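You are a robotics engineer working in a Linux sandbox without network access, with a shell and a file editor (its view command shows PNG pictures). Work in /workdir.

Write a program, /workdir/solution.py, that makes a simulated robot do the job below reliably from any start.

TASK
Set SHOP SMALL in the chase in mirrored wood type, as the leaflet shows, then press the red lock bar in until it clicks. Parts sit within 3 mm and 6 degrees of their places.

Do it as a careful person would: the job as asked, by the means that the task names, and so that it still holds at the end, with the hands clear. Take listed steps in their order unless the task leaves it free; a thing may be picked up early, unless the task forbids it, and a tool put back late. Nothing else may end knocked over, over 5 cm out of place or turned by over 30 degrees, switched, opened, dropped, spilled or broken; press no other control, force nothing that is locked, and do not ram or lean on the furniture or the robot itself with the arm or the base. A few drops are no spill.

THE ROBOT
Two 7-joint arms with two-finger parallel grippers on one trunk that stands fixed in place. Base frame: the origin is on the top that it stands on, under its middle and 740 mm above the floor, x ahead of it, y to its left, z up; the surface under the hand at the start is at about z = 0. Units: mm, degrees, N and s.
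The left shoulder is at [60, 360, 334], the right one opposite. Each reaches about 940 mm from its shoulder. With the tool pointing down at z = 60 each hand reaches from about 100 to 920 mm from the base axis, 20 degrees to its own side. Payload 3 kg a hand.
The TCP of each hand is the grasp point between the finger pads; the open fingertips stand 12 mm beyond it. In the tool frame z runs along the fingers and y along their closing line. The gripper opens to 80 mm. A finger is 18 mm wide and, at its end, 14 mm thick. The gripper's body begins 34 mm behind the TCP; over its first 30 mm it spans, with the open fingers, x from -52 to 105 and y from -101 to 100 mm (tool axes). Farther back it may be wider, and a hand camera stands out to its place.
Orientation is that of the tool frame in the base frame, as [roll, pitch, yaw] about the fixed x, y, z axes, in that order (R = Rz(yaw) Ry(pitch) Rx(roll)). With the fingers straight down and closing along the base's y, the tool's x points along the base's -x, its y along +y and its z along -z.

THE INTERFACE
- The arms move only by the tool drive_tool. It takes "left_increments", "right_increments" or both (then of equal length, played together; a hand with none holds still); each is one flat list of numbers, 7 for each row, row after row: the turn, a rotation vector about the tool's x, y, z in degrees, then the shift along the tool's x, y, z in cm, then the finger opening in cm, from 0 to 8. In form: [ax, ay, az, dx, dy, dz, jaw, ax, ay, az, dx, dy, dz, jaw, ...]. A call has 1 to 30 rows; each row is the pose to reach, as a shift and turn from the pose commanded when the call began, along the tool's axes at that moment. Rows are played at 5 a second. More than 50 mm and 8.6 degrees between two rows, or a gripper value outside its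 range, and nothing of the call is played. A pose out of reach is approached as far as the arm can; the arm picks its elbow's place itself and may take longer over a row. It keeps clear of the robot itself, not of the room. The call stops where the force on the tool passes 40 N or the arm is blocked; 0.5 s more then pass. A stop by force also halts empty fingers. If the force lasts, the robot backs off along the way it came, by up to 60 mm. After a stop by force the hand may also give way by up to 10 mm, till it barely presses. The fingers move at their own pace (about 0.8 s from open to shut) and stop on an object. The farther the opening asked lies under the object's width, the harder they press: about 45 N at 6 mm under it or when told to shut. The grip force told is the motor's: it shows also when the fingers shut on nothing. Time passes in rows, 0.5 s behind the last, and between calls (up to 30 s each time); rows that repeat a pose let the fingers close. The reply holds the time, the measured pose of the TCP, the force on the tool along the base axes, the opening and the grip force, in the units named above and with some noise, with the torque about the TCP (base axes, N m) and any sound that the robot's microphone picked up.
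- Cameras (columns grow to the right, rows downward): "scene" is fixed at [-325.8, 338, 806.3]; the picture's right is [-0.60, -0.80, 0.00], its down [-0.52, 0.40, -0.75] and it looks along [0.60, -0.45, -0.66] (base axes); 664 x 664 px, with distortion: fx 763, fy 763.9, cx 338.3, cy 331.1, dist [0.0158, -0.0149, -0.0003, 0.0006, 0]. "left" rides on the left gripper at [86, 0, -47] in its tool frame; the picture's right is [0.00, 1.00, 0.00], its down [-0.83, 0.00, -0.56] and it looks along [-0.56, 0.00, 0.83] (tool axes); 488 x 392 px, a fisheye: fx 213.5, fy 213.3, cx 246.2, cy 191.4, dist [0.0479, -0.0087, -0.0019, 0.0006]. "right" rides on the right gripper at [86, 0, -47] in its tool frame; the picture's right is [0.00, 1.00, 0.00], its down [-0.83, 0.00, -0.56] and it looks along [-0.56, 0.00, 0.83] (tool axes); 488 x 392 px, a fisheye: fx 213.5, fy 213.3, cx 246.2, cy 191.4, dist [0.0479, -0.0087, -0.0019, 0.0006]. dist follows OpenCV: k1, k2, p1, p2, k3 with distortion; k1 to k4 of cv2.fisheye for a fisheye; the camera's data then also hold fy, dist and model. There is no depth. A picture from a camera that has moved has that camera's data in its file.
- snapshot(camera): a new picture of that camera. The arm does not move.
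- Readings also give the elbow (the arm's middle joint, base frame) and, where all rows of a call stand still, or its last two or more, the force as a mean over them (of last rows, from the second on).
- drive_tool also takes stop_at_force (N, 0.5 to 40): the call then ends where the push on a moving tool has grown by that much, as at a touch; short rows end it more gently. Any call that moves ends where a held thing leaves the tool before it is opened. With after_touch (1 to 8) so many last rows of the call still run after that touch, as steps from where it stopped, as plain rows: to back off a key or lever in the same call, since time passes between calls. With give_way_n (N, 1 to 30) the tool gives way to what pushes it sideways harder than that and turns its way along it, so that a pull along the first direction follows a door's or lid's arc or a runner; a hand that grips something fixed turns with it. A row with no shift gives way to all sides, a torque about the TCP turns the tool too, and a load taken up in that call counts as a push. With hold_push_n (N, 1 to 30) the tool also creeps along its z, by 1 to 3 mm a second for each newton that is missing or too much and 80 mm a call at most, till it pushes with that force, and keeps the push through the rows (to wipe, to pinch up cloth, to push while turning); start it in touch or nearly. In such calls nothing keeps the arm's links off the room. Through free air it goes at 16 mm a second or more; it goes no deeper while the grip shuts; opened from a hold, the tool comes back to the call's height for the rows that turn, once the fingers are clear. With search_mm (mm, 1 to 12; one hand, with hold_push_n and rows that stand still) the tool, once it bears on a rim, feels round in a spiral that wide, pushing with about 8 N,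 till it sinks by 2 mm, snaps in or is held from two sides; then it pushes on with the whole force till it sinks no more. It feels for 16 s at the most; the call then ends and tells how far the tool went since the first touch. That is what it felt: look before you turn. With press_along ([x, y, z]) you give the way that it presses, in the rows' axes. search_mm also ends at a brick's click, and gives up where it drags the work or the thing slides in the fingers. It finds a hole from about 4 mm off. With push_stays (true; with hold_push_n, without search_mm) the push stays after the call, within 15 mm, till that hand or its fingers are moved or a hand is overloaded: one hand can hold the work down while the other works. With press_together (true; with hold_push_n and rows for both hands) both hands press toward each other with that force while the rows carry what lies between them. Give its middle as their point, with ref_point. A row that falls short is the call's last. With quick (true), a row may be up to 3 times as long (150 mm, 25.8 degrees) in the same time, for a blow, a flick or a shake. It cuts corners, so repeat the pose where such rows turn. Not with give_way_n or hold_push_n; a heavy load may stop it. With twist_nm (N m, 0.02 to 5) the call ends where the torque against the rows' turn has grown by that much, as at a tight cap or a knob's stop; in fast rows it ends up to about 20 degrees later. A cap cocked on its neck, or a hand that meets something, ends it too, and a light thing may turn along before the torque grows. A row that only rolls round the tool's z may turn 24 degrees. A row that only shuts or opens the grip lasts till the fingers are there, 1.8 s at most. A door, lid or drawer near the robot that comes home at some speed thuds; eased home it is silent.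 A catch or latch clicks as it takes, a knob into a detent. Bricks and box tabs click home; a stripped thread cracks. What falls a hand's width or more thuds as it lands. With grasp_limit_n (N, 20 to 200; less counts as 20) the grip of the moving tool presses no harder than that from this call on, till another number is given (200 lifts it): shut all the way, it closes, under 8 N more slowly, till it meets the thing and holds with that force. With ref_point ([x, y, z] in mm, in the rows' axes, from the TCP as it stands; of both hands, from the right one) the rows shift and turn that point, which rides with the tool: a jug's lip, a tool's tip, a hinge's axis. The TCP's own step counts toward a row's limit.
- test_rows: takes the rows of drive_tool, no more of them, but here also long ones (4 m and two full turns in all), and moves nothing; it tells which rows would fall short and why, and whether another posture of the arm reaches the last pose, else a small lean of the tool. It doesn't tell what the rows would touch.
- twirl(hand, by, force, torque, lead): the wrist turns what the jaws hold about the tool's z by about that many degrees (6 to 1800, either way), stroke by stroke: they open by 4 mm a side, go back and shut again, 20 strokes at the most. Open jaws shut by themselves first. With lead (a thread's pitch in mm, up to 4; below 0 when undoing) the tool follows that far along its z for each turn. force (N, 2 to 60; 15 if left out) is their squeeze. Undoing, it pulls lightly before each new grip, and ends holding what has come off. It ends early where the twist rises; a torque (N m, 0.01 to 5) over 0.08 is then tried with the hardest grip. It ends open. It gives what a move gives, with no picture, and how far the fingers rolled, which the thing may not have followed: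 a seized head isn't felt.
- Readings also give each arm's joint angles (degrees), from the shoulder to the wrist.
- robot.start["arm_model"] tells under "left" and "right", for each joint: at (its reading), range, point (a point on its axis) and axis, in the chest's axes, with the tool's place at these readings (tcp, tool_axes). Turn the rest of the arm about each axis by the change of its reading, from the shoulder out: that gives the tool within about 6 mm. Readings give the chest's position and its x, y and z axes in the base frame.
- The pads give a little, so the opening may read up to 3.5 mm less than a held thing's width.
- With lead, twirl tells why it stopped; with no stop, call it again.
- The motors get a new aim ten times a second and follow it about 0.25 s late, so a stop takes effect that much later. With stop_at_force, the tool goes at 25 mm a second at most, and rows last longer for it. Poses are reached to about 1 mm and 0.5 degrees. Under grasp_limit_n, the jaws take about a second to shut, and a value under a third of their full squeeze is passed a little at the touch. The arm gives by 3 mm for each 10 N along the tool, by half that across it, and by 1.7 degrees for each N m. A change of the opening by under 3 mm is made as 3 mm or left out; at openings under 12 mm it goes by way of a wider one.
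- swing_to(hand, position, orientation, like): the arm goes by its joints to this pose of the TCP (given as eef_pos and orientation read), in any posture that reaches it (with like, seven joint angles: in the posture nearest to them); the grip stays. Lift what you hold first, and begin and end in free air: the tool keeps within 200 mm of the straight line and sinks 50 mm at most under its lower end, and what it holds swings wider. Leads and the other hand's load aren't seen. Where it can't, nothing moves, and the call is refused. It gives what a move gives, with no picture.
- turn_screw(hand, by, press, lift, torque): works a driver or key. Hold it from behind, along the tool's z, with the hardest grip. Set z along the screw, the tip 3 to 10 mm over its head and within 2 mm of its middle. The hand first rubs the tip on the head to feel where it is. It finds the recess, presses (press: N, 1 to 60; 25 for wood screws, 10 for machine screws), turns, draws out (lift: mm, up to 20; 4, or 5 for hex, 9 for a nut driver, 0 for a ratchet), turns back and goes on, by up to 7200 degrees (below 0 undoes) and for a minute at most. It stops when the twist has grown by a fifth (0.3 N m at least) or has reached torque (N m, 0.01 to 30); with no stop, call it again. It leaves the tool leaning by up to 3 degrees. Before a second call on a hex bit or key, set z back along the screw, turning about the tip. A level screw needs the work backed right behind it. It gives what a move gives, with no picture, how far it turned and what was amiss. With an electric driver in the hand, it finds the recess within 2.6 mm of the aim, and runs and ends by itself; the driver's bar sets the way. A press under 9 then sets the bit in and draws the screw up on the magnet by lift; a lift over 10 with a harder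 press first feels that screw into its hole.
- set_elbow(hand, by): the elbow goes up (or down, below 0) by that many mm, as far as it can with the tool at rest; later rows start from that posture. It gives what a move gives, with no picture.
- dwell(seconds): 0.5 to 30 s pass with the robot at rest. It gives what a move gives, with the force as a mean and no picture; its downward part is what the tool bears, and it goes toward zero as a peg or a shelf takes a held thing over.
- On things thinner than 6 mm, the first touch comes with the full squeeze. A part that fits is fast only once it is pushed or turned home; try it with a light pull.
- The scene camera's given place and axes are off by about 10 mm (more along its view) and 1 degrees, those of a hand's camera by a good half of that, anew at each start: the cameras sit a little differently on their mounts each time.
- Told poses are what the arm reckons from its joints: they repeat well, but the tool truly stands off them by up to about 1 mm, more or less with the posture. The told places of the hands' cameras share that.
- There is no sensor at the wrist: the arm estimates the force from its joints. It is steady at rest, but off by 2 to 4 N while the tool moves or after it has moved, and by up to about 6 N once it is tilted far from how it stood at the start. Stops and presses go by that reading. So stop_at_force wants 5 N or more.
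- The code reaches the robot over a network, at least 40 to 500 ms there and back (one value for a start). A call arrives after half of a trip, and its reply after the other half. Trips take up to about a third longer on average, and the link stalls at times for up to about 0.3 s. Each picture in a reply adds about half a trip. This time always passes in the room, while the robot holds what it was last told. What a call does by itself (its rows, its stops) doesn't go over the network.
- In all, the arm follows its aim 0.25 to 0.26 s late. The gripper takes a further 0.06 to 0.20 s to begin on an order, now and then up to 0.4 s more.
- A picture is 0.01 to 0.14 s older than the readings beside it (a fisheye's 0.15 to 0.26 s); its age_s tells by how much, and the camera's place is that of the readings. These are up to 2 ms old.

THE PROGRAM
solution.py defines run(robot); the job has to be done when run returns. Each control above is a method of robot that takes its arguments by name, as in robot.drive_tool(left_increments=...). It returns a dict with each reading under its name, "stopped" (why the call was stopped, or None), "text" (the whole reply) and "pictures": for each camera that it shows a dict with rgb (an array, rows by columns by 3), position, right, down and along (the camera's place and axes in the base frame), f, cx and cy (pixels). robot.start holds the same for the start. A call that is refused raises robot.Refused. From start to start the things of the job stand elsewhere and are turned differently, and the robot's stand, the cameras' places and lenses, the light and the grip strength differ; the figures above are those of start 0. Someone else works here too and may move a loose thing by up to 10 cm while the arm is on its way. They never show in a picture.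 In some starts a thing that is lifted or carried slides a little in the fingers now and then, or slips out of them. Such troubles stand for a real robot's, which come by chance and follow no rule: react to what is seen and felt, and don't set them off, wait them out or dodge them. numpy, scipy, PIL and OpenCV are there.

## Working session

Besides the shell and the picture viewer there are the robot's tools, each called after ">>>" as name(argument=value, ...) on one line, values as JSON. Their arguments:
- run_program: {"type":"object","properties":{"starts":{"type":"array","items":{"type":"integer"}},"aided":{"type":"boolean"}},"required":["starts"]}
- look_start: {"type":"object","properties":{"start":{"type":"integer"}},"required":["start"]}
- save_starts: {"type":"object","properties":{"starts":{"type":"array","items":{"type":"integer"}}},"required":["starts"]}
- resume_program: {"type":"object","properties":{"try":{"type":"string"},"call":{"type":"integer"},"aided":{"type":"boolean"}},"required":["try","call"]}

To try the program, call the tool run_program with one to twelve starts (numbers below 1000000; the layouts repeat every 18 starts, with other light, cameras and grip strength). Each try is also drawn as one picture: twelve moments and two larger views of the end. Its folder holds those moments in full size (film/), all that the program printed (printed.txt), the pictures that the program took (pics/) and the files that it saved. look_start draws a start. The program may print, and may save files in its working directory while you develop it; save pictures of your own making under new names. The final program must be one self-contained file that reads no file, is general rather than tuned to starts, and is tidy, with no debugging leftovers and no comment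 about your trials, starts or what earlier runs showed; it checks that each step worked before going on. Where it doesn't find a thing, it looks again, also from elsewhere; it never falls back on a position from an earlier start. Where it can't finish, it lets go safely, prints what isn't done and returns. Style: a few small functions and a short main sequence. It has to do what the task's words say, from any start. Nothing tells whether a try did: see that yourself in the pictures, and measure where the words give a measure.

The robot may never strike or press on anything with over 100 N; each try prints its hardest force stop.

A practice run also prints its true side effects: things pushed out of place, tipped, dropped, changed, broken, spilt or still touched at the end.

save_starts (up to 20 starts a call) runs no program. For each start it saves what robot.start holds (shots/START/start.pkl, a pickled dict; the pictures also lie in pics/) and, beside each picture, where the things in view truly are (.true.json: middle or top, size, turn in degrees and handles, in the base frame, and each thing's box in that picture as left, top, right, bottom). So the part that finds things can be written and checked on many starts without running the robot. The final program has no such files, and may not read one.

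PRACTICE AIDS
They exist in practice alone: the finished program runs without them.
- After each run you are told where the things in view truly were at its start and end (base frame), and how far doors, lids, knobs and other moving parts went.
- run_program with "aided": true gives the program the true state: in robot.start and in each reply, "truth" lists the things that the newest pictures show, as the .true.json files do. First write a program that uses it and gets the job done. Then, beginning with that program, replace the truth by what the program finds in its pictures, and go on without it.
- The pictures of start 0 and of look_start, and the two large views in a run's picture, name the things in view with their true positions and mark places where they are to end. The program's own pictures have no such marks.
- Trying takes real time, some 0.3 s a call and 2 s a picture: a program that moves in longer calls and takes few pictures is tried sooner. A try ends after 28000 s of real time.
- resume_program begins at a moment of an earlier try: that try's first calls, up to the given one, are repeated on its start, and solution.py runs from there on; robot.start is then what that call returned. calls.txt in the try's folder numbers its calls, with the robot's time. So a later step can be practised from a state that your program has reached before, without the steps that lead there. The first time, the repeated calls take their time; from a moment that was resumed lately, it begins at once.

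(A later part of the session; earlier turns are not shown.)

```bash
cd /workdir/dev; ls; wc -l p?_*.py; cat p4_job.py
```

```text
bak1
bak2
bak3
base.png
base.py
dbg.py
e1.py
e2.py
e3.py
e4.py
e5.py
e6.py
e7.py
e8.py
ed.py
final.py
final_v1.py
final_v2.py
final_v3.py
final_v4.py
fitchase.py
glyphs.py
kin0.py
lib.py
m83.png
m87.png
mk.sh
mock.sh
old_p4.py
old_p5.py
p1_geometry.py
p2_vision.py
p3_arm.py
p4_job.py
p5_main.py
par.sh
sum.sh
t_114.py
t_114b.py
t_87.py
t_87b.py
t_a.py
t_acc.py
t_b.py
t_bar.py
t_bar2.py
t_bar3.py
t_block.py
t_brown.py
t_c.py
t_cal.py
t_calls.py
t_cams.py
t_close.py
t_d.py
t_drops.py
t_e.py
t_f.py
t_g.py
t_glyph.py
t_guard.py
t_held.py
t_held2.py
t_high.py
t_l10.py
t_mc.py
t_mock.py
t_near.py
t_pic.py
t_plan.py
t_rand.py
t_reg.py
t_s.py
t_s2.py
t_set.py
t_vis.py
t_why.py
unused.py
vis0.py
x_114.py
x_87.py
x_bar.py
x_bardrop.py
x_drag.py
x_drop.py
x_job.py
x_l10.py
x_press.py
x_probe.py
x_survey.py
x_swing.py
  261 p1_geometry.py
  387 p2_vision.py
  211 p3_arm.py
  370 p4_job.py
  317 p5_main.py
 1546 total
# ------------------------------------------------------------------ what is where

def hand_at(x, y, z, heading):
    """A tool pose with the fingers down and the camera looking along a heading."""
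    return pose(x, y, z, rz=heading) @ DOWN


# Hand poses from which the left camera looks over the bench; the right one's are their mirror images.
OVERVIEW = [(420, 250, 310, 0), (400, 220, 310, 180)]
SEARCH = [(450, 480, 200, 0), (380, 480, 200, 180), (330, 60, 200, 0), (300, 60, 220, 180), (400, 250, 200, 90),
          (400, 250, 200, -90), (160, 160, 290, 180), (-20, 90, 320, 180), (640, 330, 320, -90), (640, 330, 320, 90)]
WORK_AREA = 650    # what seems to lie farther from the chase than this is the floor or the furniture


class Bench:
    """The robot at its bench, and what it knows of the things there."""

    def __init__(self, robot):
        self.robot = robot
        self.arms = [Arm(robot, 'left'), Arm(robot, 'right')]
        self.chase = self.leaflet = None
        self.loose, self.set = [], []
        self.missed = {}    # where parts were last before they went missing
        self.laid = []      # the names of the parts that were laid out anew
        self.failed = []    # arms and tool poses with which a grip went wrong

    @property
    def clicked(self):
        return any(arm.clicked for arm in self.arms)

    def other(self, arm):
        return self.arms[1 - self.arms.index(arm)]

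    def tall(self, arm, parked=True):
        """What an arm has to keep clear of, with the other arm parked or as it stands."""
        other = self.other(arm)
        leaflet = [slab(275)] if self.leaflet is None else placed(self.leaflet, LEAFLET_BOXES, 8)
        return leaflet + placed(np.eye(4), MAST + other.boxes(PARK if parked else other.joints), 6)

    def low(self, but=None):
        """The bench, the chase and the parts, which the fingers have to keep clear of."""
        parts = [b for part in self.loose + self.set if part is not but for b in part.boxes(1.5)]
        return [slab(1.5)] + placed(self.chase, CHASE_WALLS + CHASE_PLATE, 1) + parts

    def way(self, arm, start, goal, points, parked, but=None):
        """The postures to swing through, above all parts. The points ride with the tool."""
        floor = np.clip(arm.height(np.array([start, goal])).min() - 50, 32, 70)
        standing = [b for p in self.loose + self.set if p is not but and p.middle[2] > 17 for b in p.boxes(3)]
        return arm.route(start, goal, points, self.tall(arm, parked), [slab(floor), *standing])

    def travel(self, arm, joints, load=None):
        """Swing an arm to a posture, with the other arm out of its way."""
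        other = self.other(arm)
        if not other.parked and joints is not PARK:
            self.travel(other, PARK)
        for stop in self.way(arm, arm.joints, joints, hand_points(round(arm.width)) if load is None else load, False):
            arm.swing(stop, 50 if load is None else 25)
        arm.parked = joints is PARK

    def hover(self, arm, tool):
        joints, cost = arm.postures(tool[None], self.tall(arm), 0)
        if np.isinf(cost[0]):
            raise Setback(f"the {arm.side} hand can't get there")
        self.travel(arm, joints[0])

    def snap(self, arm, jaw=None):
        arm.drive(jaw=jaw, rest=2 if jaw in (None, arm.jaw) else 5)
        other = self.other(arm)
        picture = self.robot.snapshot(camera=arm.side)['pictures'][arm.side]
        return View(picture, arm, MAST + arm.base + other.boxes(other.joints))

    def views(self, arm, tools):
        """Pictures from those of some tool poses that the arm can get to."""
        for tool in tools:
            try:
                self.hover(arm, tool)
            except Setback:
                continue
            yield self.snap(arm, 80)

    def sweep(self, spots):
        for arm in self.arms:
            yield from self.views(arm, [hand_at(x, arm.out * y, z, arm.out * turn) for x, y, z, turn in spots])

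    def blinds(self):
        return placed(self.leaflet, LEAFLET_BOXES, 6) + placed(self.chase, [box((-85, -77, 0), (85, 77, RIM + 1))]) + \
            [b for part in self.set for b in part.boxes(1)]

    def notice(self, view):
        """Bring the list of loose parts up to date with a view."""
        found = [part for part in find_parts(view, self.blinds()) if norm(part.middle - self.chase[:3, 3]) < WORK_AREA]
        kept = []
        for old in self.loose:
            again = refit(old, view, placed(self.leaflet, LEAFLET_BOXES, 6))
            twins = [part for part in found if distance(part.middle[None], old.boxes(6)) < 0]
            found = [part for part in found if part not in twins]
            best = min(twins + [again] * bool(again.support > 0.5), key=lambda part: part.doubt, default=None)
            if old.doubt and best and best.doubt < max(old.doubt, 350):
                kept.append(best)
            elif not old.doubt or best or again.doubt - 400 * (1 - again.support) > 400:
                kept.append(old)
            else:
                self.missed[old.name] = old.middle
        self.loose = kept + found

    def survey(self):
        """Find the chase, the leaflet and the parts, and measure against the chase how the cameras sit."""
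        for arm in self.arms:
            arm.drive([raised(arm.tool, max(0, 320 - arm.tool[2, 3]))], 80)
        views, further = list(self.sweep(OVERVIEW)), self.sweep([(x, y, 320, turn) for x, y, _, turn in SEARCH])
        self.chase, self.leaflet = find_chase(views), find_leaflet(views)
        while self.chase is None or self.leaflet is None:
            views.append(next(further, None))
            if views[-1] is None:
                raise Setback("the chase or the leaflet can't be found")
            self.chase, self.leaflet = find_chase(views), find_leaflet(views)
        for arm in self.arms[::-1]:
            close = list(itertools.islice(self.views(arm, self.chase @ headings(90) @ hand_at(-15, 0, 120, 0)), 3))
            views += close
            self.chase = calibrate(arm, [(view, *fit_chase(view, self.chase)) for view in close], self.chase)
            fits = [(view, *fit(CHASE_EDGES, [view], self.chase, (5, 5, 5, 1, 1, 2), (5, 4, 3, 2, 2)))
                    for view in views if view.arm is arm]
            self.chase = calibrate(arm, fits, self.chase)
        self.leaflet = fit_leaflet(views, self.leaflet)[0]
        for view in views:
            self.notice(view)

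    def views_round(self, place):
        """Pictures of a place from as many sides as an arm can get to, each from as near as it can."""
        for turn in (0, 90, 180, 270, 45, 135, 225, 315):
            tools = [pose(*place[:2], rz=turn) @ hand_at(-back, 0, z, 0)
                     for back, z in ((0, 120), (60, 170), (140, 270))]
            arms = sorted(self.arms, key=lambda arm: arm.parked)
            yield from itertools.islice((view for arm in arms for view in self.views(arm, tools)), 1)

    def search(self, name, place):
        """Look from all sides for a part near a place, however it lies; return it (None if not there) and the views."""
        views, self.missed[name] = list(itertools.islice(self.views_round(place), 4)), place
        blinds = placed(self.leaflet, LEAFLET_BOXES, 6) + placed(self.chase, CHASE_WALLS)
        part = find_lost(name, views, place, self.loose + self.set, blinds) if len(views) > 1 else None
        self.loose += [part] if part else []
        for view in views:
            self.notice(view)
        if part:
            propped = distance(carried(part.flat, part.kind.skin), self.low(but=part)[1:] + blinds).min() < 4
            if near(part.flat, part.pose, *((3, 4) if propped else (6, 15))):
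                part.pose, part.doubt = part.flat, 300 * (rest_of(part.pose) == 0)
        return part, views

    def look_again(self, name):
        """A look for a part where it went missing."""
        if name in self.missed:
            last = self.missed[name]
            part, _ = self.search(name, last)
            if part and norm((part.middle - last)[:2]) < 5:
                part.doubt = 0    # it was there all along
            yield

    def look_around(self, name):
        """Ever closer looks for a part: over the whole bench, then place by place."""
        last = self.missed.get(name, self.chase[:3, 3])
        for view in self.sweep(OVERVIEW + SEARCH):
            yield self.notice(view)
        places = [np.array((x, y)) for x in (100, 310, 520) for y in range(-525, 526, 210)]
        for place in sorted(places, key=lambda place: norm(place - last[:2])):
            yield self.search(name, place)

    def find(self, name, further_looks):
        """A loose part of this name; the one nearest to the chase goes first."""
        for _ in itertools.chain([None], self.look_again(name), further_looks):
            parts = [part for part in self.loose if part.name == name]
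            if parts:
                return min(parts, key=lambda part: norm(part.middle - self.chase[:3, 3]))
        raise Setback(f"the {name} can't be found")


# ------------------------------------------------------------------ choosing a grip

SPARE = 12    # how much wider than a part the fingers come down
PAD = np.array([(x, 0, z) for x in range(-8, 9, 2) for z in range(-8, 12, 2)])    # points on a finger's pad


@dataclass(eq=False)
class Grip:
    pose: np.ndarray       # of the tool in the part's frame, once the jaws are shut
    width: float
    cost: float = 0
    let_go: np.ndarray = None    # how it leaves the part on the bench, at the origin
    twist: float = 0       # the jaws may come down turned or shifted, and draw the part in as they shut
    shift: float = 0

    @property
    def opening(self):
        return round(self.width + SPARE + 2 * abs(self.shift) + abs(self.twist) / 2)

    def tool(self, T):
        """The tool's pose at a part in this pose, before the jaws shut."""
        tool = T @ self.pose
        return pose(*tool[:3, 3], rz=self.twist) @ pose(*-tool[:3, 3]) @ tool @ pose(y=self.shift)

    def load(self, kind):
        """Points on the hand and on the part that it holds, in the tool frame."""
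        return np.vstack([hand_points(self.width), carried(inv(self.pose), kind.skin)])


@dataclass
class Move:
    """A way to carry a part, with the arm's postures above both ends."""
    arm: Arm
    grip: Grip
    start: np.ndarray
    cost: float
    goal: np.ndarray = None
    end: np.ndarray = None
    sets: bool = False    # into the chase, rather than on to the bench


def setting_grips(kind):
    height, width = kind.grip
    return [Grip(pose(z=height, rz=turn) @ DOWN, width) for turn in (0, 180)]


@cache
def all_grips(kind):
    """Grips from all sides and at several depths, with enough of the pads on the part."""
    onto = [pose(rz=90), np.eye(4), pose(rx=90)]
    grips = [Grip(pose(*point) @ onto[axis] @ pose(ry=lean) @ pose(z=back, rz=turn) @ DOWN, width,
                  back / 10 + 0.6 * any(point[:2]))
             for point, axis, width in kind.holds for lean in np.arange(0, 360, 7.5) for turn in (0, 180)
             for back in (0, 4, 7, 10, 14, 18)]
    return [g for g in grips if distance(carried(g.pose, hand_points(g.width + 3)), kind.boxes).min() > 0.5
            and (distance(carried(g.pose, PAD), kind.boxes) < 0).mean() > 0.15]


def strain(grip, T):
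    """The cost of the hand's lean at a part that lies on the bench in this pose; inf if the hand can't be there."""
    tool = T @ grip.pose
    free = tool[2, 2] < -0.49 and abs(tool[2, 1]) < 0.2 and carried(tool, hand_points(grip.opening))[:, 2].min() > 1.5
    return (np.degrees(np.arccos(min(1, -tool[2, 2]))) / 35) ** 2 if free else np.inf


@cache
def laying_grips(kind, before, after):
    """Grips that take a part from one rest to another, the easiest first.

    As the hand can't lean far, a rolled part may be let go a little tipped, so that it settles by itself.
    """
    lying, flat, rated = kind.resting(RESTS[before]), kind.resting(RESTS[after]), []
    skin = carried(flat, kind.skin)
    for grip in [g for g in all_grips(kind) if strain(g, lying) < np.inf]:
        axis = (flat @ grip.pose)[:3, 1]
        foot = abs(skin[skin[:, 2] < 0.5] @ np.cross(axis, (0, 0, 1))).max()
        safe = 0.65 * np.degrees(np.arctan2(foot, skin[:, 2].max() / 2)) * (before != after)
        ends = [kind.resting(pose(0, 0, 0, *axis * tip) @ flat) for tip in (0, -12, 12, -22, 22) if abs(tip) <= safe]
        options = [replace(grip, let_go=T, cost=grip.cost + (carried(T, kind.skin)[:, 2].max() - skin[:, 2].max()) / 12)
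                   for T in ends]
        rated.append(min(((g.cost + strain(g, lying) + strain(g, g.let_go), g) for g in options), key=lambda r: r[0]))
    return [grip for rating, grip in sorted(rated, key=lambda r: r[0]) if rating < np.inf]


def sweeping(grips, part):
    """Grips for a part in a tight spot. One is a last resort if a pad barely meets the part, as that wedges it away."""
    for grip, twist in itertools.product(grips, (-30, -15, 0, 15, 30)):
        pads = np.array([PAD + (0, side * (grip.width / 2 - 1), 0) for side in (-1, 1)])
        share = (distance(carried(replace(grip, twist=twist).tool(part.pose), pads), part.boxes()) < 0).mean(1).min()
        cost = grip.cost + abs(twist) / 15 + max(0, 1 / (share + 0.03) - 2.5)
        shifted = [replace(grip, cost=cost + abs(y) / 12, twist=twist, shift=y) for y in (-24, -12, 0, 12, 24)]
        yield from (grip for grip in shifted if grip.opening <= 80)


def approaches(bench, arm, part, tools, grips):
    """For grips at tool poses: the postures above them and their costs (inf where the hand has no room)."""
    joints, costs, tall = np.zeros((len(tools), 7)), np.full(len(tools), np.inf), bench.tall(arm)
    obstacles = [b for b in tall + bench.low(but=part) if distance(tools[:, :3, 3], [b]).min(initial=np.inf) < 170]
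    lean = np.degrees(np.arccos(np.clip(-tools[:, 2, 2], -1, 1)))
    openings, ease = np.array([g.opening for g in grips]), (lean / 35) ** 2 + [g.cost for g in grips]
    for opening in set(openings):
        mine = (lean < 61) & (abs(tools[:, 2, 1]) < 0.5) & (openings == opening)
        gap = arm.room(tools[mine], hand_points(opening), obstacles)
        costs[mine] = np.where(gap > 0, np.exp(-abs(gap) / 2) + ease[mine], np.inf)
    costs[np.argsort(costs)[400:]] = np.inf
    free = np.isfinite(costs)
    if free.any():
        joints[free], effort = arm.postures(tools[free], tall)
        costs[free] += effort
    return joints, costs


def pickups(bench, part, grips):
    """The ways to take a part up with these grips, the easiest first."""
    moves, tools = [], np.array([g.tool(part.pose) for g in grips]).reshape(-1, 4, 4)
    for arm in bench.arms:
        for grip, tool, start, cost in zip(grips, tools, *approaches(bench, arm, part, tools, grips)):
            failures = np.isfinite(cost) and sum(arm is a and near(T, tool) for a, T in bench.failed)
            if np.isfinite(cost) and failures < 2:
                there = near(arm.tool, raised(tool))
                moves.append(Move(arm, grip, start, cost + 0.4 * arm.parked + 4 * failures - 2 * there))
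    return sorted(moves, key=lambda move: move.cost)


def endings(bench, arm, kind, grip, goal):
    """For the poses that a part may have at its goal: the cost with this grip, the pose and the posture."""
    goals = np.array([goal, goal @ pose(rz=180)] if kind.either_way else [goal])
    ends, costs = arm.postures(goals @ grip.pose, bench.tall(arm), LIFT - BED)
    return zip(costs, goals, ends)


def easiest(bench, part, moves):
    """The best of some moves; None if there is none. A high way costs more, as a part that slips out bounces far."""
    rated = []
    for move in sorted(moves, key=lambda move: move.cost)[:12]:
        if all(move.cost < other.cost - 0.3 for other in rated):
            with suppress(Setback):
                stops = bench.way(move.arm, move.start, move.end, move.grip.load(part.kind), True, part)
                top = max(move.arm.height(between(a, b)).max() for a, b in zip([move.start, *stops], stops))
                rated.append(replace(move, cost=move.cost + max(0, top - 110) / 40))
    return min(rated, key=lambda move: move.cost, default=None)


def plan_setting(bench, part, goal):
    """The easiest move that takes an upright part straight to its goal in the chase; None if there is none."""
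    moves = [replace(move, goal=T, end=end, sets=True, cost=move.cost + cost + abs(end - move.start).max() / 400)
             for move in pickups(bench, part, setting_grips(part.kind))
             for cost, T, end in endings(bench, move.arm, part.kind, move.grip, goal)
             if np.isfinite(cost) and part.pose[2, 2] > 0.996]
    return easiest(bench, part, moves)


def free_spots(bench, part, count):
    """Places near the chase with room for a part and the fingers, the roomiest first."""
    spots = carried(bench.chase, np.array([(x, y, 3.0) for x in range(-360, 361, 30) for y in range(-210, 31, 30)]))
    tall = placed(bench.leaflet, LEAFLET_BOXES) + MAST + [b for arm in bench.arms for b in arm.base]
    room = np.minimum(distance(spots, bench.low(but=part)[1:]) - part.kind.size.max() / 2, distance(spots, tall) - 110)
    chosen = []
    for i in np.argsort(-room):
        if room[i] > 12 and len(chosen) < count and all(norm(spots[i] - spot) > 80 for spot in chosen):
            chosen.append(spots[i])
    return [pose(x, y) for x, y, _ in chosen]


def plan_laying(bench, part, goal, count=6):
    """A move that lays a part out on the bench: a roll nearer to upright if that is easy, else in a handier place."""
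    kind, rest, moves = part.kind, rest_of(part.pose), []
    rolls = min(2, len(kind.next_rests(rest)))
    spots = np.array([spot @ headings(45) for spot in free_spots(bench, part, count)]).reshape(-1, 4, 4)

    def reach(arm, grip, T):
        return approaches(bench, arm, part, spots @ T @ grip.pose, [Grip(grip.pose, grip.width)] * len(spots))

    @cache
    def onward(after):
        """For each spot: the cost of the move that has to follow."""
        grips = [g for last in kind.next_rests(after) for g in laying_grips(kind, after, last)[:4]]
        return np.min([reach(arm, grip, kind.resting(RESTS[after]))[1]
                       + (0 if after else np.log1p(min(e[0] for e in endings(bench, arm, kind, grip, goal))))
                       for arm in bench.arms for grip in grips or setting_grips(kind)], axis=0)

    aims = [(after, laying_grips(kind, rest, after)) for after in [*kind.next_rests(rest), rest]]
    for after, grips in aims + [(rest, sweeping(aims[-1][1], part))]:
        extra = (4 + 2 * bench.laid.count(part.name)) * rolls * (after == rest)
        for move in pickups(bench, part, list(grips))[:8]:
            ends, costs = reach(move.arm, move.grip, move.grip.let_go)
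            moves += [replace(move, goal=spot @ move.grip.let_go, end=end,
                              cost=move.cost + cost + extra + abs(end - move.start).max() / 200)
                      for spot, end, cost in zip(spots, ends, costs + onward(after)) if np.isfinite(cost)]
        if any(move.cost < 5.5 + 2.5 * rolls + extra for move in moves):
            break
    return easiest(bench, part, moves)
```

```bash
cd /workdir/dev; cat p5_main.py
```

```text
# ------------------------------------------------------------------ handling

def line_up(bench, name, goal, sets):
    """Hover over a part until a fresh picture bears out the plan for it; return the part and the move."""
    move, further_looks = None, bench.look_around(name)
    for looks in range(18):
        part = bench.find(name, further_looks)
        if looks < 3 or not hovers(move, part):
            move = (sets and plan_setting(bench, part, goal) or plan_laying(bench, part, goal)
                    or plan_laying(bench, part, goal, 20))
        if looks and hovers(move, part):
            return part, move
        if move is None:
            bench.loose.remove(part)
            bench.search(name, part.middle)
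            continue
        try:
            bench.travel(move.arm, move.start)
        except Setback as setback:
            print('NO TRAVEL', setback)  # DEBUG
            bench.failed += [(move.arm, move.grip.tool(part.pose))] * 2
        bench.notice(bench.snap(move.arm, 80))
    raise Setback(f'there is no way to grip the {name}')


def hovers(move, part):
    return move and near(move.arm.tool, raised(move.grip.tool(part.pose)))


def holds(move):
    return -4 < move.arm.width - move.grip.width < (7 if move.grip.twist else 2.5)


def check_hold(part, move):
    if not holds(move):
        raise Setback(f'the {part.name} slipped out')


def way_in(part, tool, opening):
    """The poses that lead to a grip: from above, or along the fingers if the part overhangs them."""
    above = [pose(*mm * unit((0, 0, 1) - tool[2, 1] * tool[:3, 1])) @ tool for mm in (30, 22, 14, 7)]
    if distance(carried(np.array(above), hand_points(opening)), part.boxes()).min() > 0:
        return above[:1]
    behind = tool @ pose(z=-30)
    return [raised(behind, LIFT - (behind - tool)[2, 3]), behind]


def take(bench, part, move):
    arm, tool = move.arm, move.grip.tool(part.pose)
    bench.loose.remove(part)
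    arm.drive(way_in(part, tool, move.grip.opening), move.grip.opening, rest=2)
    if not arm.drive([tool], step=2.5, stop_at_force=8)['stopped']:
        arm.drive(jaw=0, rest=5)
    if not holds(move):
        release(arm, move.grip.opening)
        raise Setback(f"the {part.name} wasn't gripped")
    arm.drive([raised(tool)], step=12)
    check_hold(part, move)


def in_hand(part, view, held):
    """How a part sits in the hand that took a view, starting from how it should."""
    model = Part(part.name, view.tool @ held).edges(view)
    if part.kind.colour == 'black':
        body = part.kind.body(WOOD)
        model = np.vstack([model[model[:, 9] < 0], body[body[:, 2] < 19]])
    fits = [fit(model, [view], raised(view.tool @ held, -slid), (2.5, 0.7, 2.5, 0.3, 0.5, 1), (8, 5, 3, 2, 2),
                pivot=view.tool) for slid in (0, 5)]
    T, support = fits[int(fits[1][1] > fits[0][1] + 0.08)]
    print('held', part.name, offset(inv(view.tool) @ T @ inv(held)), '%.2f' % support)  # DEBUG
    return inv(view.tool) @ T


def release(arm, width):
    arm.drive(jaw=width, rest=4)
    arm.drive([raised(arm.tool)], step=12)


def lay(bench, part, move, held):
    """Put a held part down on the bench."""
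    move.arm.drive([raised(move.goal, -0.5) @ inv(held)], step=2.5, stop_at_force=8)
    check_hold(part, move)
    release(move.arm, move.grip.width + SPARE)
    bench.laid.append(part.name)
    laid = Part(part.name, Part(part.name, move.goal).flat, 400)
    if laid.tumbled:
        bench.search(laid.name, laid.middle)
    else:
        bench.loose.append(laid)


def locate_chase(bench, view, blinds=()):
    """The chase's pose as the arm that took the view has to reckon with it."""
    blinds = [*blinds, *[b for part in bench.set for b in part.boxes(1.5)]]
    T, support = fit(CHASE_EDGES, [view], bench.chase, (2, 2, 1, 0.3, 0.3, 0.5), blinds=blinds)
    return T if support > 0.5 else bench.chase


def seat(bench, part, move, view, held, slot):
    """Lower a held part into the chase with room to spare, feel it home and let go of it."""
    arm = move.arm
    place = locate_chase(bench, view, placed(arm.tool @ held, part.kind.boxes, 2)) @ slot
    flip = inv(bench.chase @ slot) @ move.goal

    def go(x, y, z, turn=0, step=2.5, **touch):
        reply = arm.drive([place @ pose(x, y, z, rz=turn) @ flip @ inv(held)], step=step, **touch)
        check_hold(part, move)
        if touch: print('   ', np.array([x, y, z]), '->', (inv(place) @ arm.tool @ held)[:3, 3], reply[arm.side + '_contact_force'])  # DEBUG
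        return (inv(place) @ arm.tool @ held)[:3, 3]

    def sink(x, y, z, turn=0, short_by=4, ease=0):
        height = go(x, y, z, turn, stop_at_force=8)[2]
        if height > max(z, 0) + short_by:
            go(x - ease, y, height + 1, turn)    # off its neighbour, so as not to lift that too
            raise Setback(f'the {part.name} met something on its way in')
        return height

    if part.name == 'bar':
        go(0, 0, 26)
        sink(0, 0, -2, short_by=7)
    elif part.name == 'strip':
        go(0, 0, 16, 20, step=6)
        go(0, 0, max(2, sink(0, 0, 2, 20)))
        sink(0, 0, -2)
    else:
        y = -2 if slot[1, 3] > 0 else 0
        z = 13 if slot[0, 3] - part.kind.size[0] / 2 < 6 - HALF_WIDTH else 3    # over the rim for a row's last
        go(-6, y, 28)
        sink(-6, y, z)
        x = go(3, y, z, step=0.7, stop_at_force=6)[0]
        if x < -1.5:
            x = go(3, y, z, step=0.7, stop_at_force=10)[0]
        z = sink(x, y, -2, ease=2)
        if y:
            go(x, 0.7, z + 0.3)
    release(arm, move.grip.width + 4)
    bench.set.append(Part(part.name, bench.chase @ slot @ flip))


def let_go(arm):
    """Put down whatever a hand holds, and lift it clear."""
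    with suppress(Setback):
        if arm.jaw == 0 and arm.width > 5:
            arm.drive([raised(arm.tool, 12 - arm.tool[2, 3])], step=2.5, stop_at_force=7)
            arm.drive(jaw=min(80, arm.width + 4), rest=4)
        if arm.tool[2, 3] < 100:
            arm.drive([raised(arm.tool, 100 - arm.tool[2, 3])], step=12)


def recover(bench, part, move):
    """After a setback: put the part back if it is still held, and see where it lies. Returns the views."""
    arm = move.arm
    bench.failed.append((arm, move.grip.tool(part.pose)))
    with suppress(Setback):
        arm.drive(rest=4)
        if arm.jaw == 0 and arm.width > 5:
            arm.drive([raised(arm.tool)], step=12)
            bench.travel(arm, move.start, move.grip.load(part.kind))
    let_go(arm)
    return bench.search(part.name, arm.tool[:3, 3])[1]


def shift(bench, part, move, slot):
    """Carry a part into its slot or on to the bench; return the views that show the outcome."""
    try:
        take(bench, part, move)
        bench.travel(move.arm, move.end, move.grip.load(part.kind))
        view = bench.snap(move.arm)
        check_hold(part, move)
        held = in_hand(part, view, inv(move.grip.pose))
        if move.sets:
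            seat(bench, part, move, view, held, slot)
            return [bench.snap(move.arm, 80)]
        lay(bench, part, move, held)
        return []
    except Setback as setback:
        print('SETBACK', setback, bench.robot.n)  # DEBUG
        return recover(bench, part, move)


# ------------------------------------------------------------------ in the chase

def astray(bench, part, views, mm=3):
    """Whether most of the views that show a set part's place fail to show it there, within mm and 6 degrees."""
    verdicts = []
    for view in views:
        if norm(view.camera[:3, 3] - part.middle) < 270:
            chase = locate_chase(bench, view)
            meant = Part(part.name, chase @ inv(bench.chase) @ part.pose)
            others = [b for other in bench.set if other is not part for b in other.boxes()] + placed(chase, CHASE_WALLS)
            if len(find_edges(view, meant.edges(view), meant.pose, 2, others)[0]) >= 20:
                seen = refit(meant, view, others, (2, 2, 0.1, 0.3, 0.3, 3))
                enough = 0.3 if part.name == 'strip' else 0.4
                verdicts.append(seen.support > enough and near(seen.pose, meant.pose, mm, 6))
                if not verdicts[-1] or part is bench.set[-1]: print('set', part.name, offset(inv(meant.pose) @ seen.pose)[[0, 1, 5]], '%.2f' % seen.support, verdicts[-1])  # DEBUG
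    return 2 * sum(verdicts) < len(verdicts)


def review(bench, views, first):
    """Check the set parts from this number on. One that is well out of place is loose again, as are those after it."""
    for i, part in list(enumerate(bench.set))[first:]:
        if astray(bench, part, views):
            del bench.set[i]
            found, views = bench.search(part.name, part.middle)
            upright = found and not rest_of(found.pose)
            close = upright and distance(carried(found.pose, part.kind.skin), part.boxes()).max() < 5
            if not close and astray(bench, part, views):
                bench.loose += bench.set[i:]
                del bench.set[i:]
                return
            bench.loose = [other for other in bench.loose if norm(other.middle - part.middle) > 25]
            bench.set.insert(i, part)


def fill(bench, slots):
    """Set parts in their slots, in order, until all are seen there. Strays in the chase are cleared away first."""
    first, opening = len(bench.set), [box((-HALF_WIDTH, -HALF_DEPTH, 0), (HALF_WIDTH, HALF_DEPTH, 99), bench.chase)]
    for _ in range(2 * len(slots) + 16):
        name, slot = slots[len(bench.set) - first]
        strays = [part.name for part in bench.loose if distance(carried(part.pose, part.kind.skin), opening).min() < 0]
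        clear = strays in ([], [name])
        part, move = line_up(bench, name if clear else strays[-1], bench.chase @ slot, clear)
        review(bench, shift(bench, part, move, slot), first)
        if len(bench.set) == first + len(slots):
            return
    raise Setback(f"the {name} won't go in")


def hand_over_chase(bench, spot, opening):
    """Hover with the handier arm over a tool pose in the chase; return the arm, that pose and the chase."""
    options = [(arm, T, *arm.postures((bench.chase @ T)[None], bench.tall(arm), 45))
               for arm in bench.arms for T in (spot, spot @ pose(rz=180))]
    options.sort(key=lambda o: o[3][0] + o[0].parked + abs(o[2] - o[0].joints).max() / 200)
    for arm, T, joints, cost in options:
        if np.isfinite(cost[0]):
            with suppress(Setback):
                bench.travel(arm, joints[0])
                return arm, T, locate_chase(bench, bench.snap(arm, opening))
    raise Setback('no hand can get to the chase')


def push_up(bench, parts, gap, places, opening, tip):
    """Push parts across a gap, away from the lock bar's side, with the fingertips at a height."""
    edge = min(carried(inv(bench.chase) @ part.pose, part.kind.skin)[:, 1].min() for part in parts)
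    homes = [pose(*bench.chase[:3, 1] * gap) @ part.pose for part in parts]
    for tolerance in (2.5, 3, 5):
        arm, tool, chase = hand_over_chase(bench, hand_at(0, edge - 9, tip + 12, 90), opening)
        for x in places:
            above, behind, home, back = (chase @ pose(x, y, z) @ tool
                                         for y, z in ((-4, 25), (-4, 0), (gap + 1.3, 0), (gap - 3, 0)))
            arm.drive([above])
            if not arm.drive([behind], step=2.5, stop_at_force=8)['stopped']:
                reply = arm.drive([home], step=2, rest=1)
                print('  pushed', offset(inv(home) @ arm.tool), reply[arm.side + '_contact_force'])  # DEBUG
                arm.drive([back], step=8)
            arm.drive([raised(arm.tool, 25)], step=8)
        arm.drive([raised(chase @ tool, 45)])
        for part, home in zip(parts, homes):
            part.pose = home
        view = bench.snap(arm, 80)
        if not any(astray(bench, part, [view], tolerance) for part in parts):
            return
    raise Setback(f"the {parts[0].name} and its row won't go home")


def press_bar(bench):
    """Press on the lock bar's handle, a millimetre at a time, until it clicks; return a view of the chase."""
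    for _ in range(3):
        arm, tool, chase = hand_over_chase(bench, hand_at(0, BAR_Y, BED + 36 + 12, 90), 0)
        arm.drive([raised(chase @ tool, 10)], step=12)
        for _ in range(25):
            if arm.drive([raised(arm.tool, -1)], step=0.6)['stopped'] or bench.clicked:
                break
        print('pressed', _, (arm.tool - chase @ tool)[2, 3], bench.robot.last[arm.side + '_contact_force'], bench.clicked)  # DEBUG
        arm.drive([raised(arm.tool, 7)], step=4)    # takes the strain off the arm
        arm.drive([raised(chase @ tool, 60)])
        if bench.clicked:
            return bench.snap(arm, 80)
    raise Setback("the lock bar won't click")


# ------------------------------------------------------------------ the job

FAR_Y, STRIP_Y, NEAR_Y, BAR_Y = 36.6, 10.6, -15.4, -47.0
STRIP_GAP, ROW_GAP = 30, 18.2    # how far short of their places these are let go, as a finger has to fit in behind


def row(names, y):
    """Names and slots, from the chase's right wall leftward."""
    ends = HALF_WIDTH - np.cumsum([0] + [KINDS[name].size[0] for name in names])
    return [(name, pose((right + left) / 2, y, BED)) for name, right, left in zip(names, ends, ends[1:])]


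def job(bench):
    bench.survey()
    print(len(bench.loose), '; '.join(show(p) for p in bench.loose))  # DEBUG
    fill(bench, row([*'SHOP', 'block'], FAR_Y) + [('strip', pose(0, STRIP_Y - STRIP_GAP, BED))])
    push_up(bench, bench.set[-1:], STRIP_GAP, [0], 80, BED + 3)
    fill(bench, row('SMALL', NEAR_Y - ROW_GAP))
    push_up(bench, bench.set[-5:], ROW_GAP, [39, -45, -9], 12, RIM + 1.5)
    fill(bench, [('bar', pose(0, BAR_Y, BED))])
    view = press_bar(bench)
    visible = [part for part in bench.set if part.name != 'strip']    # the rows hide the strip
    amiss = [part.name for part in visible if astray(bench, part, [view])]
    if amiss:
        raise Setback(f"the bar is locked, but not seen in their places are: {', '.join(amiss)}")


def run(robot):
    bench = Bench(robot)
    try:
        job(bench)
    except Exception as trouble:
        print(f"Not done: {trouble}. In the chase: {' '.join(part.name for part in bench.set) or 'nothing'}.")
    for arm in bench.arms:
        let_go(arm)
```

```bash
cd /workdir/dev; cat p1_geometry.py; cat final.py; cat ed.py
```

```text
"""Set SHOP SMALL in the chase in mirrored wood type and press the lock bar home.

The hand cameras find the chase, the leaflet and the parts by fitting their outlines.
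Each part is gripped from above, measured against the chase while it hangs over it, lowered
with room to spare and slid home. A part that can't be gripped that way is first laid out anew.
Units are mm, degrees and N; poses are 4 x 4 matrices in the base frame.
"""
import itertools
from contextlib import suppress
from dataclasses import dataclass, replace
from functools import cache

import cv2
import numpy as np
from numpy.linalg import inv, norm
from scipy.fft import fft2, ifft2
from scipy.optimize import least_squares
from scipy.sparse.csgraph import dijkstra
from scipy.spatial.transform import Rotation


class Setback(Exception):
    """A step didn't work; looking and trying again may help."""


# ------------------------------------------------------------------ geometry

def pose(x=0, y=0, z=0, rx=0, ry=0, rz=0):
    """A shift and a rotation vector as a matrix."""
    return frame((x, y, z), Rotation.from_rotvec([rx, ry, rz], degrees=True))


def frame(place, rotation):
    T = np.eye(4)
    T[:3, :3], T[:3, 3] = rotation.as_matrix(), place
    return T


def offset(T):
    """The shift and the rotation vector of a pose."""
    return np.r_[T[:3, 3], Rotation.from_matrix(T[:3, :3]).as_rotvec(degrees=True)]


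def apart(A, B):
    """Distance and angle between two poses."""
    step = offset(inv(A) @ B)
    return norm(step[:3]), norm(step[3:])


def near(A, B, mm=15, degrees=10):
    shift, turn = apart(A, B)
    return shift < mm and turn < degrees


def heading(T):
    return np.degrees(np.arctan2(T[1, 0], T[0, 0]))


def carried(T, points):
    return points @ np.swapaxes(T[..., :3, :3], -1, -2) + T[..., None, :3, 3]


def unit(v):
    return v / (norm(v, axis=-1, keepdims=True) + 1e-9)


def box(low, high, within=np.eye(4)):
    return within @ pose(*np.add(low, high) / 2), np.subtract(high, low) / 2


def slab(height):
    return box((-2000, -2000, -500), (2000, 2000, height))


def placed(T, boxes, margin=0):
    return [(T @ middle, half + margin) for middle, half in boxes]


def outline(boxes, spacing):
    """Points on the faces of boxes."""
    points = []
    for middle, half in boxes:
        steps = [np.linspace(-1, 1, int(np.ceil(2 * h / spacing)) + 1) for h in half]
        grid = np.array(list(itertools.product(*steps)))
        points.append(carried(middle, grid[abs(grid).max(1) == 1] * half))
    return np.vstack(points)


def distance(points, boxes):
    """Signed distance from each point to the nearest box."""
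    least = np.full(points.shape[:-1], np.inf)
    for middle, half in boxes:
        d = abs((points - middle[:3, 3]) @ middle[:3, :3]) - half
        least = np.minimum(least, norm(np.maximum(d, 0), axis=-1) + np.minimum(d.max(-1), 0))
    return least


def hidden(eye, points, boxes):
    """Whether a box stands between the eye and each point."""
    hit = np.zeros(points.shape[:-1], bool)
    for middle, half in boxes:
        start, ray = (eye - middle[:3, 3]) @ middle[:3, :3], (points - eye) @ middle[:3, :3] + 1e-9
        a, b = (-half - start) / ray, (half - start) / ray
        enter, leave = np.minimum(a, b).max(-1), np.maximum(a, b).min(-1)
        hit |= (enter < leave) & (leave > 0) & (enter < 0.99)
    return hit


# ------------------------------------------------------------------ the things of the job

# Colour weights that are high on a thing and low around it, in a picture where the bench is (1, 1, 1).
DARK, PALE, RED, WHITE, WOOD = (-0.5, -0.5, 0), (0.3, 0.4, 0.3), (1, -1, 0), (0, 0, 0.6), (1, 0, -0.6)

SHOULDER = 19.7    # the height of a letter's wood, on which its black face stands

# The ways in which a part may lie: upright, on its sides, on its ends and upside down.
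RESTS = [np.eye(4), pose(ry=90), pose(ry=-90), pose(rx=90), pose(rx=-90), pose(ry=180)]


def rectangle(x, y, middle=0):
    return [(-x, middle - y), (x, middle - y), (x, middle + y), (-x, middle + y)]


def rest_of(T):
    """The number of the rest that is nearest to a pose."""
    return int(np.argmax([rest[2, :3] @ T[2, :3] for rest in RESTS]))


def edges(colour, layers, spacing=2):
    """Samples along the edges of a solid that is given as (height, polygon) layers.

    A row holds a point, the normals of the two faces that meet there, and the colour weights.
    """
    rings = np.array([[(x, y, z) for x, y in polygon] for z, polygon in layers], float)
    ahead = np.roll(rings, -1, axis=1)
    sides = unit(np.cross((ahead - rings)[:-1], rings[1:] - rings[:-1]))
    cap = np.tile([0, 0, 1.0], (1, rings.shape[1], 1))
    faces = np.concatenate([-cap, sides, cap])
    lines = [(rings, ahead, faces[:-1], faces[1:]), (rings[:-1], rings[1:], np.roll(sides, 1, axis=1), sides)]
    rows = []
    for group in lines:
        for a, b, one, other in zip(*(g.reshape(-1, 3) for g in group)):
            count = int(norm(b - a) / spacing)
            rows += [[*(a + (b - a) * (i + 1) / count), *one, *other, *colour] for i in range(count - 1)]
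    return np.array(rows)


def top_face(model, up):
    """Those edge samples that lie round the faces that look up, made to count as seen from any side."""
    rows = np.vstack([model, model[:, np.r_[:3, 6:9, 3:6, 9:12]]])
    rows = rows[rows[:, 3:6] @ up > 0.7]
    rows[:, 6:9] = 0.01 * rows[:, 6:9] - rows[:, 3:6]
    return rows


def prism(polygon, bottom, top):
    return [(bottom, polygon), (top, polygon)]


def cloud(solids, spacing):
    """Points that fill solids; a polygon that lies inside another is a hole."""
    points = []
    for z in np.arange(0.5, max(s[-1][0] for s in solids), max(spacing, 1.5)):
        sheet = np.zeros((401, 401), np.uint8)
        polygons = [np.int32(np.array(s[-1][1]) / spacing * 16 + 3200) for s in solids if s[0][0] <= z <= s[-1][0]]
        cv2.fillPoly(sheet, polygons, 1, shift=4)
        y, x = np.nonzero(sheet)
        points.append(np.column_stack([(x - 200) * spacing, (y - 200) * spacing, np.full(len(x), z)]))
    return np.vstack(points)


class Kind:
    """What a part looks like and how it is held. Its frame is at the middle of its foot, z up."""

    def __init__(self, colour, solids, boxes, either_way, grip, holds):
        self.colour, self.boxes, self.either_way = colour, boxes, either_way
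        self.edges = np.vstack([edges(DARK if colour == 'black' else RED, s) for s in solids])
        self.cloud = cloud(solids, 1.0 if colour == 'black' else 1.5)
        self.skin = outline(boxes, 22)
        self.size = np.ptp(self.skin, axis=0)
        self.grip = grip      # TCP height and width, for setting it in the chase
        self.holds = holds    # point, closing axis and width, for laying it out anew

    def body(self, colour):
        """The edges of the wood under a letter's face."""
        return edges(colour, prism(rectangle(*self.size[:2] / 2), 0, SHOULDER), 1.5)

    def resting(self, turn):
        """Its pose on the bench at the origin, turned in this way."""
        skin = carried(turn, self.skin)
        return pose(*-(skin.min(0) + skin.max(0))[:2] / 2, -skin[:, 2].min()) @ turn

    def next_rests(self, rest):
        """The rests that are a quarter turn about a closing line nearer to upright than this one."""
        direct = [i for i, R in enumerate(RESTS) for _, axis, _ in self.holds
                  if abs(np.cross(R[2, :3], (0, 0, 1))[axis]) > 0.5]
        return [] if rest == 0 else [0] if rest in direct else sorted(set(direct))


def type_holds(width, height):
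    """The holds of a piece as long as the type: across each of its axes, at its middle or near an end."""
    return [((x, 0, height / 2), 1, 42) for x in (0, 2 - width / 2, width / 2 - 2)] + \
           [((0, y, height / 2), axis, size) for axis, size in ((0, width), (2, height - 1)) for y in (0, -16, 16)]


def letter(width, either_way, *strokes):
    return Kind('black', [prism(s, SHOULDER, 23) for s in strokes], [box((-width / 2, -21, 0), (width / 2, 21, 23))],
                either_way, (23.5, 42), type_holds(width, 23))


def spacer(x, y, grip, holds):
    return Kind('brown', [prism(rectangle(x, y), 0, 17)], [box((-x, -y, 0), (x, y, 18))], True, grip, holds)


def twice(half):
    """A polygon from its half, by a half turn."""
    return half + [(-x, -y) for x, y in half]


def mirrored(half):
    """A polygon from its right half."""
    return half + [(-x, y) for x, y in reversed(half) if x]


KINDS = {
    'S': letter(24, True, twice([(-5, -19), (5, -19), (10.5, -13.5), (10.5, -7.5), (4.5, -7.5), (4.5, -13),
                                 (-4.5, -13), (-4.5, -3), (5, -3), (10.5, 2.5), (10.5, 13.5)])),
    'H': letter(28, True, twice([(-12.5, -19), (-6.5, -19), (-6.5, -3), (6.5, -3), (6.5, -19), (12.5, -19)])),
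    'O': letter(26, True, twice([(-6, -19), (6, -19), (11.5, -13.5), (11.5, 13.5)]), rectangle(5.5, 13)[::-1]),
    'P': letter(22, False, [(3.5, -19), (9.5, -19), (9.5, 19), (-4, 19), (-9.5, 13.5), (-9.5, 1), (-4, -4.5),
                            (3.5, -4.5)], rectangle(3.5, 5.75, 7.25)[::-1]),
    'M': letter(35, False, mirrored([(0, -9.5), (10, 7), (10, -19), (16, -19), (16, 19), (9.5, 19), (0, 3)])),
    'A': letter(31, False, mirrored([(5, -9), (7.8, -19), (14, -19), (4.8, 19)]), [(-3, -3), (0, 9), (3, -3)]),
    'L': letter(20, False, [(-8.5, -19), (8.5, -19), (8.5, 19), (2.5, 19), (2.5, -13), (-8.5, -13)]),
    'block': spacer(15, 21, (23.5, 42), type_holds(30, 18)),
    'strip': spacer(65, 5, (19, 10), [((x, 0, 9), 1, 10) for x in (0, -50, 50)] +
                    [((x, 0, 9), 2, 18) for x in (0, -50, 50)]),
    'bar': Kind('red', [[(0.2, rectangle(63, 6.7)), (6, rectangle(65.2, 9.7)), (14.7, rectangle(65.2, 9.7))],
                        prism(rectangle(24.5, 5.4), 14.7, 35.7)],
                [box((-63, -8, 0), (63, 8, 7)), box((-65, -10, 7), (65, 10, 15)), box((-25, -6, 15), (25, 6, 36))],
                True, (37.5, 12), [((0, 0, 28), 0, 50), ((-48, 0, 7.5), 2, 15), ((48, 0, 7.5), 2, 15)]),
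}

# The chase's frame is on the bench under the middle of its opening, y away from the lock bar.
BED, RIM, HALF_WIDTH, HALF_DEPTH = 6.0, 16.0, 65.6, 57.6
OUTSIDE, OPENING, LABEL = rectangle(83.6, 75.6), rectangle(HALF_WIDTH, HALF_DEPTH), rectangle(45.1, 6.7, -66.5)
CHASE_EDGES = np.vstack([edges(DARK, prism(OUTSIDE, BED, RIM), 6), edges(DARK, prism(OPENING[::-1], BED, RIM), 6),
                         edges(RED, prism(LABEL, RIM, RIM + 0.1), 4),
                         edges(RED, prism(rectangle(59.9, 3.7, -47.2), BED, BED + 0.1), 4)])
CHASE_CLOUD = cloud([prism(p, RIM - 4, RIM) for p in (OUTSIDE, OPENING, LABEL)], 3.0)
CHASE_WALLS = [box((-84, y, 0), (84, y + 18.4, RIM)) for y in (-76, HALF_DEPTH)] + \
              [box((x, -76, 0), (x + 18.4, 76, RIM)) for x in (-84, HALF_WIDTH)]
CHASE_PLATE = [box((-100, -93, 0), (100, 93, BED)), box((-120, -12, 0), (120, 12, BED))]

# The leaflet's frame is under the middle of its lower edge, y away from the reader.
SHEET = pose(rx=63)
LEAFLET_EDGES = edges(WHITE, prism(rectangle(210, 148.5, 148.5), -0.1, 0), 12)
LEAFLET_BOXES = [box((-210, 0, -6), (210, 297, 0), SHEET), box((-210, 0, 0), (210, 193, 4)),
                 box((-160, 100, 0), (160, 193, 200))]


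import re,py_compile
s=''.join(open(f'/workdir/dev/{f}.py').read() for f in ('p1_geometry','p2_vision','p3_arm','p4_job','p5_main'))
s=''.join(l for l in s.splitlines(True) if not l.rstrip().endswith('# DEBUG'))
for a,b in [("except Setback as setback:","except Setback:"),
            ("        reply = arm.drive([place @ pose(x, y, z, rz=turn)","        arm.drive([place @ pose(x, y, z, rz=turn)"),
            ("                reply = arm.drive([home], step=2, rest=1)","                arm.drive([home], step=2, rest=1)"),
            ("    T, support = fits[int(fits[1][1] > fits[0][1] + 0.08)]\n    return inv(view.tool) @ T","    return inv(view.tool) @ fits[int(fits[1][1] > fits[0][1] + 0.08)][0]")]:
    assert a in s,a; s=s.replace(a,b)
s=re.sub(r'\n+(# -{20,})',r'\n\n\n\1',s)
open('/workdir/solution.py','w').write(s.rstrip()+'\n'); py_compile.compile('/workdir/solution.py',doraise=True); print(s.count('\n'),'lines')
def sub(f,a,b):
    s=open(f).read(); assert s.count(a)==1,(f,a,s.count(a)); open(f,'w').write(s.replace(a,b))
def cut(f,a,b,new):
    s=open(f).read(); i=s.index(a); j=s.index(b,i+1) if b else len(s); open(f,'w').write(s[:i]+new+s[j:])
```

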